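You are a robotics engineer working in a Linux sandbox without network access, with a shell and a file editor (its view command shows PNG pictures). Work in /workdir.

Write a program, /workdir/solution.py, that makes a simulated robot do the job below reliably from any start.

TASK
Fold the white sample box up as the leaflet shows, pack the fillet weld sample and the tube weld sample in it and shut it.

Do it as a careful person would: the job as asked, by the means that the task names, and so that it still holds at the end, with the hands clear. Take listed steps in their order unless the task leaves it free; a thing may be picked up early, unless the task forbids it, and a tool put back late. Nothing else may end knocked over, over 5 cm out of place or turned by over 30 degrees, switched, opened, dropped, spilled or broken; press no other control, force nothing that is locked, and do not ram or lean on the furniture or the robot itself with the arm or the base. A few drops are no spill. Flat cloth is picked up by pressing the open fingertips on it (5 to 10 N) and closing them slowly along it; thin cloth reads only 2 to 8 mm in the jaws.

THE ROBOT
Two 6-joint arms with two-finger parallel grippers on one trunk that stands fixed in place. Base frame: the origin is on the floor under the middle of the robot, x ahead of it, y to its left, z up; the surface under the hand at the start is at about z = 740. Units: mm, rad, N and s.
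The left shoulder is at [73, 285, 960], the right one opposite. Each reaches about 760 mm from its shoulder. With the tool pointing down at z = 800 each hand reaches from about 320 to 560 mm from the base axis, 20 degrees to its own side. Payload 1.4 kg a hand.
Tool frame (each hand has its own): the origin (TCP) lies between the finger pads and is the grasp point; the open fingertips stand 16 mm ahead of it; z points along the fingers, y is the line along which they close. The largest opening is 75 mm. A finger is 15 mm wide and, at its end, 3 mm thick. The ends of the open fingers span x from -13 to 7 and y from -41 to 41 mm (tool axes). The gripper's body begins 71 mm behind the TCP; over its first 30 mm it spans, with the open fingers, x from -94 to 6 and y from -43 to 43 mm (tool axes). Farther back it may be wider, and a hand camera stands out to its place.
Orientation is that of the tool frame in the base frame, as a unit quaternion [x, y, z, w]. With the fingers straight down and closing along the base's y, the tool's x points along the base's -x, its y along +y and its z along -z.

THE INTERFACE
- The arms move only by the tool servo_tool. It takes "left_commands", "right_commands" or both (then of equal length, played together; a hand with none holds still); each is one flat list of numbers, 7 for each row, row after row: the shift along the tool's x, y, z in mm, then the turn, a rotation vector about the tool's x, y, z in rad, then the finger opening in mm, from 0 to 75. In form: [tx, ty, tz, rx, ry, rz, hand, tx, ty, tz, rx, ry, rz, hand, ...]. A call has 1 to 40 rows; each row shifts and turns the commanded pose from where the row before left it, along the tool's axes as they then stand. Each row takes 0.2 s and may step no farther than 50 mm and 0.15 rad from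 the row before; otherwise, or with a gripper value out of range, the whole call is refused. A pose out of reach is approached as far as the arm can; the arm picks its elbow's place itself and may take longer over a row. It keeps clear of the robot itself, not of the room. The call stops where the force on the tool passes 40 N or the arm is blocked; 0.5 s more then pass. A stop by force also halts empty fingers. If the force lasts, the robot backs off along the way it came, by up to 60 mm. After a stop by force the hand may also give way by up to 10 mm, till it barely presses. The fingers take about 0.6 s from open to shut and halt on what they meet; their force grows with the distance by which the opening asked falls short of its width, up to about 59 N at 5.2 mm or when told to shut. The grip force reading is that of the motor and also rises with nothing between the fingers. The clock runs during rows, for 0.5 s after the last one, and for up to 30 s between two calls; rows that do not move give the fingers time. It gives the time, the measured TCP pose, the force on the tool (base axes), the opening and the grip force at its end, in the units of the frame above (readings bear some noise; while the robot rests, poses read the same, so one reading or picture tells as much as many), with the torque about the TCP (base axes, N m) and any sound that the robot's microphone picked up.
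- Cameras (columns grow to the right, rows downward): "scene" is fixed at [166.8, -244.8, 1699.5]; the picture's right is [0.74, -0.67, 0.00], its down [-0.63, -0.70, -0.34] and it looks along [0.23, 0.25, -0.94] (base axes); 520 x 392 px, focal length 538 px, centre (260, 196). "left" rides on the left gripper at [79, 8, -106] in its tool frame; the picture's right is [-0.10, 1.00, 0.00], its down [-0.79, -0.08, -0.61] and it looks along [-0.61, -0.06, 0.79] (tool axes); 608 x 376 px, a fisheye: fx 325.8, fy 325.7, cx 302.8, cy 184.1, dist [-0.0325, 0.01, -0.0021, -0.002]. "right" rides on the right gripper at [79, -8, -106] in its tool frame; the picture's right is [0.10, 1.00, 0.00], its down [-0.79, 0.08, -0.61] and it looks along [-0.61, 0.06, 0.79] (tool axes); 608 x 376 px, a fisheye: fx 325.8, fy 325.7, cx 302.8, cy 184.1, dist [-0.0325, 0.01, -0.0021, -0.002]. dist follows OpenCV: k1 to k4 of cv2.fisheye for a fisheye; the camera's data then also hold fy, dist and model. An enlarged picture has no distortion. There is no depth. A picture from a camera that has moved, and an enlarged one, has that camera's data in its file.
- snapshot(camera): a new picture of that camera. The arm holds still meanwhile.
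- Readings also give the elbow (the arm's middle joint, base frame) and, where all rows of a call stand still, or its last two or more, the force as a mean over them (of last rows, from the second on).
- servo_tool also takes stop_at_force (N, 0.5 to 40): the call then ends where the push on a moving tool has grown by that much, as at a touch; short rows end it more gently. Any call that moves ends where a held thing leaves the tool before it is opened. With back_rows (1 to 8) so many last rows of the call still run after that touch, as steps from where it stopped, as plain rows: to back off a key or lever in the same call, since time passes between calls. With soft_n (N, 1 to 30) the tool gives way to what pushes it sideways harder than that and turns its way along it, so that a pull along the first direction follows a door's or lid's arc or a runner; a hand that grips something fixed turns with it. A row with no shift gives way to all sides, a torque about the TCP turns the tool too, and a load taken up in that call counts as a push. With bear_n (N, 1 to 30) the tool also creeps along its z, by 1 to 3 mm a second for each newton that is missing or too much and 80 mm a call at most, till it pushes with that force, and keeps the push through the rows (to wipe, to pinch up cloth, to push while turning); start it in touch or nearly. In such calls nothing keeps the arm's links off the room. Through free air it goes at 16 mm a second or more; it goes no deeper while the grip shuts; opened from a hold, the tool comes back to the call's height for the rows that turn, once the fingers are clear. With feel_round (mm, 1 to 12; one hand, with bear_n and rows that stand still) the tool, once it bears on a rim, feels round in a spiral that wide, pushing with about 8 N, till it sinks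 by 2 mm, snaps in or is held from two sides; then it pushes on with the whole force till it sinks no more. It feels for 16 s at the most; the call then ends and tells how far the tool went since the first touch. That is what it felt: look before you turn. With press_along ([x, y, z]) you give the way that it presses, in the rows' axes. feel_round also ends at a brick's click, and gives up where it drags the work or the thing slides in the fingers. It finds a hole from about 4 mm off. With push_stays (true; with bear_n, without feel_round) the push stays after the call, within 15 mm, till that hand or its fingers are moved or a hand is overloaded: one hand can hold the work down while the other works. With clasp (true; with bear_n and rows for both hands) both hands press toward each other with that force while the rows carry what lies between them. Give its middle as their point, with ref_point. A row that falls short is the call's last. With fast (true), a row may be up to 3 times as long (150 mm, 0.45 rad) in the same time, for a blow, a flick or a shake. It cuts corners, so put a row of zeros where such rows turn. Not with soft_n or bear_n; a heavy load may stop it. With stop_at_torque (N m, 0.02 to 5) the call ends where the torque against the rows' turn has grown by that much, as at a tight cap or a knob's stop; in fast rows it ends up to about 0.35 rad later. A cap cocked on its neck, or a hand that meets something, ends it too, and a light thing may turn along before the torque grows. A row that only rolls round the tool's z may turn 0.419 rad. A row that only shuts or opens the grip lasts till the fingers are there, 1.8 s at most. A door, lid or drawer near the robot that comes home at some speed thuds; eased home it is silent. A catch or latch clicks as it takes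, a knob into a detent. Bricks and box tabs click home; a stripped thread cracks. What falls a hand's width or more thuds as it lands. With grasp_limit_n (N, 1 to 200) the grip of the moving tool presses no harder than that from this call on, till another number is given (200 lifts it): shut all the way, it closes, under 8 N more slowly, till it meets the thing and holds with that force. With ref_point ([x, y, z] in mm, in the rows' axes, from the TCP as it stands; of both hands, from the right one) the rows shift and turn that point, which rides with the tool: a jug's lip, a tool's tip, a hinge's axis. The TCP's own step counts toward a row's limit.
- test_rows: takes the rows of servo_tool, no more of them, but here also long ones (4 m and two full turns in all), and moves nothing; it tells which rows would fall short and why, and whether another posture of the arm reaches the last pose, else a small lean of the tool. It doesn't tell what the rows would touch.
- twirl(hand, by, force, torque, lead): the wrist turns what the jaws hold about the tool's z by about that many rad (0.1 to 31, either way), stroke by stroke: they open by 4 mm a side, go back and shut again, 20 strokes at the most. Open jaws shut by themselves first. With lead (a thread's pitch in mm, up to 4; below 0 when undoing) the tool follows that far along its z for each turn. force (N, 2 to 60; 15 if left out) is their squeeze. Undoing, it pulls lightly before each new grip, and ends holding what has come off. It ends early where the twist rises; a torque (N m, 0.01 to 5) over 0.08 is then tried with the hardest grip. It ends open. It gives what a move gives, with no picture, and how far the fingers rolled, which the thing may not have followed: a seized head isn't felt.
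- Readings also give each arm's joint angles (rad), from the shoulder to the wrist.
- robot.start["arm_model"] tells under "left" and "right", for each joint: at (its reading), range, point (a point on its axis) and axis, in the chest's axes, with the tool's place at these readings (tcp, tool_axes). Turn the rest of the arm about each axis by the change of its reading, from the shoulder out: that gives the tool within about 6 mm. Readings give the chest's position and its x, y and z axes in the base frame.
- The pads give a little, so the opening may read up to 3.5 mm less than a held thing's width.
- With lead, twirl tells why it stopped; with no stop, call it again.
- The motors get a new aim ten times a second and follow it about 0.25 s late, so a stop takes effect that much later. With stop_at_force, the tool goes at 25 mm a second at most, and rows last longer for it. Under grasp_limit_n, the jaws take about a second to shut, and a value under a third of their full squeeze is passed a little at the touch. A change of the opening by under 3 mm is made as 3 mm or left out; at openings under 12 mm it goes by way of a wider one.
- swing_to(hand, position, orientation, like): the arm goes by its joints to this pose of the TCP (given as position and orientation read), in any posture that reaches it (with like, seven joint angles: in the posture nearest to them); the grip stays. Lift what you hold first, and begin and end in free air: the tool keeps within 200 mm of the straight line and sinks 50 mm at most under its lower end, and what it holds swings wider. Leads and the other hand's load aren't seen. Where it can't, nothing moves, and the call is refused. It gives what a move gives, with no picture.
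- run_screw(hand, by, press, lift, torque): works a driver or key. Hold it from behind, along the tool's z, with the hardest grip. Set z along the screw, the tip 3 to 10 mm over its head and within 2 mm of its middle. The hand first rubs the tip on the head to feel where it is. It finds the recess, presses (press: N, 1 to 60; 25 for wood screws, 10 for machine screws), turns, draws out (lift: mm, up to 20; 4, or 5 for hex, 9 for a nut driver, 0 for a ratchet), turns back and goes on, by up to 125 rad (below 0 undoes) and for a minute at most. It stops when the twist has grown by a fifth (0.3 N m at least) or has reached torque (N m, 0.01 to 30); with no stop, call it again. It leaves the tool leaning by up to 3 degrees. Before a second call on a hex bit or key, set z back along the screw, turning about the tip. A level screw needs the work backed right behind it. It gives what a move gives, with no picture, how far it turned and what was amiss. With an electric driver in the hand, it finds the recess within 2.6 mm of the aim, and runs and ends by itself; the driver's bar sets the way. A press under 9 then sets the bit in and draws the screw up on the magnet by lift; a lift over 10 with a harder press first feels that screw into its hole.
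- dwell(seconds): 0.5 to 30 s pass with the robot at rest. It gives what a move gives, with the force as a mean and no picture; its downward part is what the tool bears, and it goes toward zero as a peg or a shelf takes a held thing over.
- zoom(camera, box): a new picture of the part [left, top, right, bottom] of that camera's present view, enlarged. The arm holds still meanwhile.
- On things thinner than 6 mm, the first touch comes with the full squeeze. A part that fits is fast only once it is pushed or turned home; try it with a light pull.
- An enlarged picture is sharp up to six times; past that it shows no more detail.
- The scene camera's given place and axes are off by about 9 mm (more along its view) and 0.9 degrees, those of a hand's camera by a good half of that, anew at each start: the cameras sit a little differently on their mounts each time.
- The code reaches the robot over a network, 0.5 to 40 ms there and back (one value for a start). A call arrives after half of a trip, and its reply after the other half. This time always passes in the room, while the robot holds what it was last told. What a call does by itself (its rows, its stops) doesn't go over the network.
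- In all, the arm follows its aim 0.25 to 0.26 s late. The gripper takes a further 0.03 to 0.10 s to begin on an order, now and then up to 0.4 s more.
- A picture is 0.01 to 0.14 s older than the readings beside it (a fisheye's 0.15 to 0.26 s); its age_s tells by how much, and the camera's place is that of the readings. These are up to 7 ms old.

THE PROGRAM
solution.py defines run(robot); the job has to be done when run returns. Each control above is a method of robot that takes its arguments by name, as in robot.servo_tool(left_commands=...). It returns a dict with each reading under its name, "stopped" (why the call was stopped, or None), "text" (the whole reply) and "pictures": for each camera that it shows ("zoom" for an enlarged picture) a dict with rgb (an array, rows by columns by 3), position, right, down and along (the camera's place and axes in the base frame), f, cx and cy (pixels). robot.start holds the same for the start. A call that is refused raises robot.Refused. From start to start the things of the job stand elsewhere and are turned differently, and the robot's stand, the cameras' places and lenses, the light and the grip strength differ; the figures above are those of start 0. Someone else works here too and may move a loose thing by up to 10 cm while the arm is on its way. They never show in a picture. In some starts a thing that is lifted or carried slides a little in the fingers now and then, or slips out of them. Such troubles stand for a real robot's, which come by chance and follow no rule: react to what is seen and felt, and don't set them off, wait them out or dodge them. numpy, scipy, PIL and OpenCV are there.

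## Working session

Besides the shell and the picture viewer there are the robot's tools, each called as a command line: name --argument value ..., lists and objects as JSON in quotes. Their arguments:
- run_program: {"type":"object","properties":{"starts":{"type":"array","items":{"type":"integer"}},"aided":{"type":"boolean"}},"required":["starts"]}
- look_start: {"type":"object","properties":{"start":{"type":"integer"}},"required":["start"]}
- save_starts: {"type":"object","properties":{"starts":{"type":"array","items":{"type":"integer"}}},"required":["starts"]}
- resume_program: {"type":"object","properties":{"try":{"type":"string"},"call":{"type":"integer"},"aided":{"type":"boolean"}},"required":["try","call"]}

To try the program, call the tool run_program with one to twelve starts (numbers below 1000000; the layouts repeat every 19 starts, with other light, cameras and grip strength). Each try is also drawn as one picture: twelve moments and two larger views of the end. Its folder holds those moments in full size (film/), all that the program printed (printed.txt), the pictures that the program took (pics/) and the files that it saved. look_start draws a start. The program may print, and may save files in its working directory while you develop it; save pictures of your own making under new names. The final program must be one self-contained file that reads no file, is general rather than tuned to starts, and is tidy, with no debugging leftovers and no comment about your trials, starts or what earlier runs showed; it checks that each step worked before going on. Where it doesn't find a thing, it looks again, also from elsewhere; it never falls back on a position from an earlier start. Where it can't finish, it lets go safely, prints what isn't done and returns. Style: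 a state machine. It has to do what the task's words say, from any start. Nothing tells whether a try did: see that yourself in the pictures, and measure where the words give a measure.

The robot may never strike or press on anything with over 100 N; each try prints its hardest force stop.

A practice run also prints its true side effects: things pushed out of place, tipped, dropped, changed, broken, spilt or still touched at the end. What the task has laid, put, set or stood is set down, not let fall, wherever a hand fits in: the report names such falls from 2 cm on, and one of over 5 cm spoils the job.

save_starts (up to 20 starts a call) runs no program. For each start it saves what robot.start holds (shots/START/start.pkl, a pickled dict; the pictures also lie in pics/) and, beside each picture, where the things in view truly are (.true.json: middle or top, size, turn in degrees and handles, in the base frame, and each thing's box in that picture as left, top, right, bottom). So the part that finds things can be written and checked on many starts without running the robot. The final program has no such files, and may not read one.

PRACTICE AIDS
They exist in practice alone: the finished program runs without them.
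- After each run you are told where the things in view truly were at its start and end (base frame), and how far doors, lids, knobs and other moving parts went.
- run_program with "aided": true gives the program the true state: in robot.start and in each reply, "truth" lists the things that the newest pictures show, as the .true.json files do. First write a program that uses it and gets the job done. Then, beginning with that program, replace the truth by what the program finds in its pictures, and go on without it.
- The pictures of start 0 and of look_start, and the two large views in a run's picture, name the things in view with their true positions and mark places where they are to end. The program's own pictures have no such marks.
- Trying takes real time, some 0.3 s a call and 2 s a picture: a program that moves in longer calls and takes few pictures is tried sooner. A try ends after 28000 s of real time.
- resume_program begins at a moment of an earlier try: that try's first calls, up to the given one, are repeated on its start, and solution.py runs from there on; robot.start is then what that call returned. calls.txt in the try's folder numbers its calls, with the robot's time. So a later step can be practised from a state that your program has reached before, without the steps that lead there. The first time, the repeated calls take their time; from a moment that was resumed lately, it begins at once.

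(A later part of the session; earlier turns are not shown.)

```bash
cd /workdir && ls && wc -l src/*.py
```

```text
exp1.py
exp10.py
exp11.py
exp12.py
exp13.py
exp14.py
exp15.py
exp16.py
exp17.py
exp18.py
exp19.py
exp2.py
exp20.py
exp21.py
exp3.py
exp4.py
exp5.py
exp6.py
exp7.py
exp8.py
exp9.py
fake.py
fing.py
geo.py
last.sh
layouts.txt
lg.sh
mk.sh
mont.py
p1.py
p2.py
p3.py
p4.py
patch.py
pics
pv.py
rect.py
rect2.py
runs
shots
solution.py
src
src_bak_066
src_bak_069
src_bak_071
start0
t1.py
t10.py
t11.py
t12.py
t13.py
t14.py
t15.py
t16.py
t17.py
t18.py
t19.py
t2.py
t20.py
t21.py
t22.py
t3.py
t30.py
t31.py
t32.py
t33.py
t34.py
t35.py
t36.py
t4.py
t5.py
t6.py
t7.py
t8.py
t9.py
tmp
top.py
viz.py
why.py
   129 src/a_base.py
   188 src/b_rig.py
    88 src/c_model.py
   235 src/d_fit.py
   169 src/dev.py
   100 src/e_table.py
   368 src/e_world.py
   121 src/f_plan.py
   535 src/g_crew.py
   277 src/h_strokes.py
   106 src/i_pack.py
    84 src/j_steps.py
   182 src/k_task.py
  2582 total
```

```bash
cd /workdir && cat src/k_task.py src/j_steps.py
```

```text
MOST_TRIES = {'survey': 6, 'inspect': 120, 'pack': 10}


class Task:
    """The state machine: each state is a method, and the next one follows from what was last seen."""

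    def __init__(self, crew):
        self.crew, self.world, self.rig = crew, crew.world, crew.rig
        self.tries, self.locked = collections.Counter(), False

    def next_state(self):
        world = self.world
        if not world.found:
            return self.survey,
        if world.unclear:
            return self.inspect,
        if not self.locked:
            return self.next_fold()
        if len(world.packed) < len(KINDS):
            return (self.pack,) if world.loose else (self.survey,)
        return self.next_closing()

    def next_fold(self):
        angles = self.world.angles
        for side in SIDES:
            bare = max(angles[ear] for ear in side.panels[1:]) < 20
            if angles[side.crease] < (88 - 2 * self.tries[self.fold_side, side] if bare else 65):
                return self.fold_side, side
        for ear in EARS:
            if angles[ear.name] < 42:
                return self.turn_ear, ear
            if angles[ear.name] < 86 - 2 * self.tries[self.squash_ear, ear]:
                return self.squash_ear, ear
        if angles['front'] < 15:
            return self.fold, FRONT
        for side in SIDES:
            if angles[side.crease] < 83 and self.tries[self.nudge, side] <= self.tries[self.roll_front,]:
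                return self.nudge, side
        return self.roll_front,

    def next_closing(self):
        angles = self.world.angles
        turned = angles['back'] + angles['lid']
        if turned > 172:
            return None
        for flap, least in ((WINGS[0], 84), (WINGS[1], 84), (TUCK, 60)):
            if turned < 30 and angles[flap.crease] < least - 2 * self.tries[self.fold, flap]:
                return self.fold, flap
        return (self.raise_lid,) if turned < 5 else (self.shut_lid,)

    def survey(self):
        """Looks the table over with the fixed camera and with both hands, and the box from near by."""
        crew, world = self.crew, self.world
        crew.release()
        if self.tries[self.survey,] > 1 and not world.found:
            world.nudged(60.0, 20.0)
        for hand in HANDS:
            crew.withdraw(hand)
        self.glance('scene')
        for hand in HANDS:
            for T in LOOKOUTS[hand]:
                rows = crew.route(hand, T, 75.0)[1]
                if rows:
                    crew.follow(hand, rows)
                    self.glance(hand)
            if world.found:
                any(crew.looks(hand, here=False))
            self.glance('scene')
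            crew.withdraw(hand)

    def glance(self, camera):
        self.world.look(camera)
        if self.world.found:
            self.world.spot(camera, survey=True)

    def inspect(self):
        self.crew.inspect(self.crew.worker)
        if self.world.loose:
            self.world.spot(self.crew.worker)

    def fold(self, flap):
        start = self.world.angles[flap.crease]
        if math.radians(start) * flap.places[0][1] < 12:
            done = lift(self.crew, flap.lift_job())
        else:
            done = push(self.crew, flap.push_job(start))
        self.world.expect(flap.crease, rest_after(flap.top) if done else start, 30.0)
        if flap is FRONT:
            for crease in ('top', 'inner'):
                self.world.bent(crease, 2.0)
        return done

    def fold_side(self, side):
        if self.fold(side):
            for ear in side.panels[1:]:
                self.world.expect(ear, -25.0, 20.0)

    def nudge(self, side):
        play(self.crew, side.nudge_job(self.world.angles[side.crease]))
        self.world.bent(side.crease, 4.0)

    def turn_ear(self, ear):
        play(self.crew, ear.turn_job(self.world.angles[ear.wall], self.world.angles[ear.name]))
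        self.world.expect(ear.name, 60.0, 30.0)
        self.world.bent(ear.wall, 3.0)

    def squash_ear(self, ear):
        play(self.crew, ear.squash_job(self.world.angles[ear.name]))
        self.world.expect(ear.name, 90.0, 30.0)
        self.world.bent(ear.wall, 3.0)

    def roll_front(self):
        world, angles = self.world, self.world.angles
        self.locked = roll(self.crew, roll_job(angles['front'], angles['top'] + angles['inner']))
        if self.locked:
            for crease, angle in zip(ROLL, (90.0, 88.0, 92.0, 90.0, 90.0)):
                world.expect(crease, angle, 1.0)
            world.fixed |= {*ROLL, 'side+', 'side-'}
        else:
            for crease, angle in zip(ROLL, (52.0, 30.0, 30.0)):
                world.expect(crease, angle, 30.0)
            for crease in ROLL[3:]:
                world.bent(crease, 10.0)
        for side in SIDES:
            world.bent(side.crease, 4.0)

    def pack(self):
        crew, world = self.crew, self.world
        crew.release()
        thing = min(world.loose[:len(KINDS) - len(world.packed)], key=lambda thing: KINDS.index(thing.kind))
        plan = plan_carry(crew, thing)
        if plan is None:
            raise Trouble(f'no hand can pack the {thing.kind.name}')
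        hand, wide = plan.hand, PICK_OPENING
        crew.withdraw(OTHER[hand])
        crew.travel(hand, hovering(thing.T @ plan.pick, SIGHT_HEIGHT), wide)
        there, seen = self.rig.goal[hand], sight(crew, hand, thing)
        if seen and np.linalg.norm(Sample(thing.kind, seen.T).points() - thing.points(), axis=1).max() > 25:
            return
        world.loose = [other for other in world.loose if other.distance(seen or thing) > 1]
        if seen is None:
            return
        if self.rig.goal[hand] is not there:
            crew.travel(hand, hovering(seen.T @ plan.pick, SIGHT_HEIGHT), wide)
        if carry(crew, seen, plan):
            world.packed.append(plan.packed)
            seen = sight(crew, hand, plan.packed.moved(world.box))
            if seen and seen.distance(plan.packed.moved(world.box)) < 40:
                world.packed[-1] = Sample(thing.kind, inv(world.box) @ seen.T)
        else:
            sight(crew, hand, seen)

    def raise_lid(self):
        lift(self.crew, raise_job())
        for crease in ('back', 'lid'):
            self.world.expect(crease, 5.0, 30.0)

    def shut_lid(self):
        world = self.world
        shut(self.crew, close_job(world.angles['back'], world.angles['lid']))
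        world.fixed |= set(CREASES) - {'back', 'lid'}
        for crease in ('back', 'lid'):
            world.expect(crease, 90.0, 30.0)

    def step(self, action, *things):
        action(*things)

    def run(self):
        """Goes from state to state; returns what kept it from finishing, or None."""
        mishap = None
        while state := self.next_state():
            self.tries[state] += 1
            if self.tries[state] > MOST_TRIES.get(state[0].__name__, 5):
                return f'{state[0].__name__.replace("_", " ")} failed' + f' ({mishap})' * bool(mishap)
            try:
                self.step(*state)
            except Trouble as trouble:
                mishap = trouble
                self.crew.back_off()
        return None


def play(crew, job):
    """Makes a stroke; every second phase of it is felt through stop by stop."""
    stroke = crew.prepare(job)
    for k, phase in enumerate(stroke.phases):
        crew.guide(stroke.hand, phase) if k % 2 else crew.perform(stroke.hand, phase)


def take_round(crew, hand, rise, up, press, back):
    crew.guide(hand, rise)
    crew.perform(hand, up)
    crew.press(hand, press)
    crew.perform(hand, back)


def push(crew, job):
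    """Takes a flap round that stands off the table."""
    stroke = crew.prepare(job)
    crew.perform(stroke.hand, stroke.phases[0])
    take_round(crew, stroke.hand, *stroke.phases[1:])
    return True


def lift(crew, job):
    """Takes a flat flap up by its edge, in another way each time that the finger does not get under it; True if it did."""
    for _ in range(3):
        stroke = crew.prepare(job)
        hand, (near, edge, walk, *others) = stroke.hand, stroke.phases
        crew.perform(hand, near)
        crew.rig.settle(hand)
        crew.perform(hand, edge[:1])
        crew.creep(hand, edge[1])
        for way in walk:
            crew.perform(hand, [way])
        if np.linalg.norm(crew.lack(hand, walk[-1])) < 14:
            take_round(crew, hand, *others)
            return True
        crew.perform(hand, [Way(pose(p=40 * UP) @ walk[-1].T, walk[-1].opening, pace=14)])
        stroke.cost += 3
    return False


def roll(crew, job):
    """Rolls the front wall over the ears and works it down till both tabs have clicked; False if it jams."""
    stroke = crew.prepare(job)
    hand, (over, down, rock, seat, leave), rig = stroke.hand, stroke.phases, crew.rig
    clicks = rig.clicks + 2
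    crew.perform(hand, over)
    if any(crew.guide(hand, [way], most=8.0)[2] < -14 for way in down):
        crew.perform(hand, [over[-1], Way(pose(p=60 * UP) @ over[-1].T, over[-1].opening, pace=10)])
        return False
    for turn in range(6):
        crew.perform(hand, rock[:2], rest=3)
        if rig.width[hand] > 12.5 and turn % 3 < 2:  # The tabs stand on the floor: the inner finger has to lift them along.
            crew.perform(hand, rock[2:], rest=5)
            crew.perform(hand, [Way(way.T, rig.width[hand] + 4, pace=4) for way in rock[:0:-1]])
        else:
            for way in seat:
                if rig.clicks < clicks:
                    crew.perform(hand, [way], rest=3)
        if rig.clicks >= clicks:
            break
    crew.perform(hand, leave)
    return rig.clicks >= clicks


def shut(crew, job):
    """One hand brings the lid over; the other leaves the rim and keeps the flap bent in till its edge is inside the box."""
    stroke = crew.prepare(job)
    hand, (up, down, home, leave), hold = stroke.hand, stroke.phases, crew.hold
    crew.perform(hand, up)
    crew.hold = None
    crew.rig.move(hold.hand, Way(hold.anchor, 0.0))
    crew.perform(hold.hand, [tucking(hold, -78, 72, pace=4), tucking(hold, -108, 94, pace=10)])
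    crew.guide(hand, down[:1], within=4)
    crew.perform(hold.hand, [tucking(hold, -80, 94, 1.0), tucking(hold, -66, 92, 2.5)])
    for way, (y, z) in zip(down[1:], ((-66, 81), (-66, 73), (-69, 72))):
        crew.together({hand: way, hold.hand: tucking(hold, y, z, 2.5, 4)})
    crew.perform(hold.hand, [tucking(hold, -95, 76), tucking(hold, -115, 120, pace=20)])
    crew.guide(hand, home, within=3)
    crew.perform(hand, leave)
    crew.withdraw(hand)
    crew.worker = hold.hand
```

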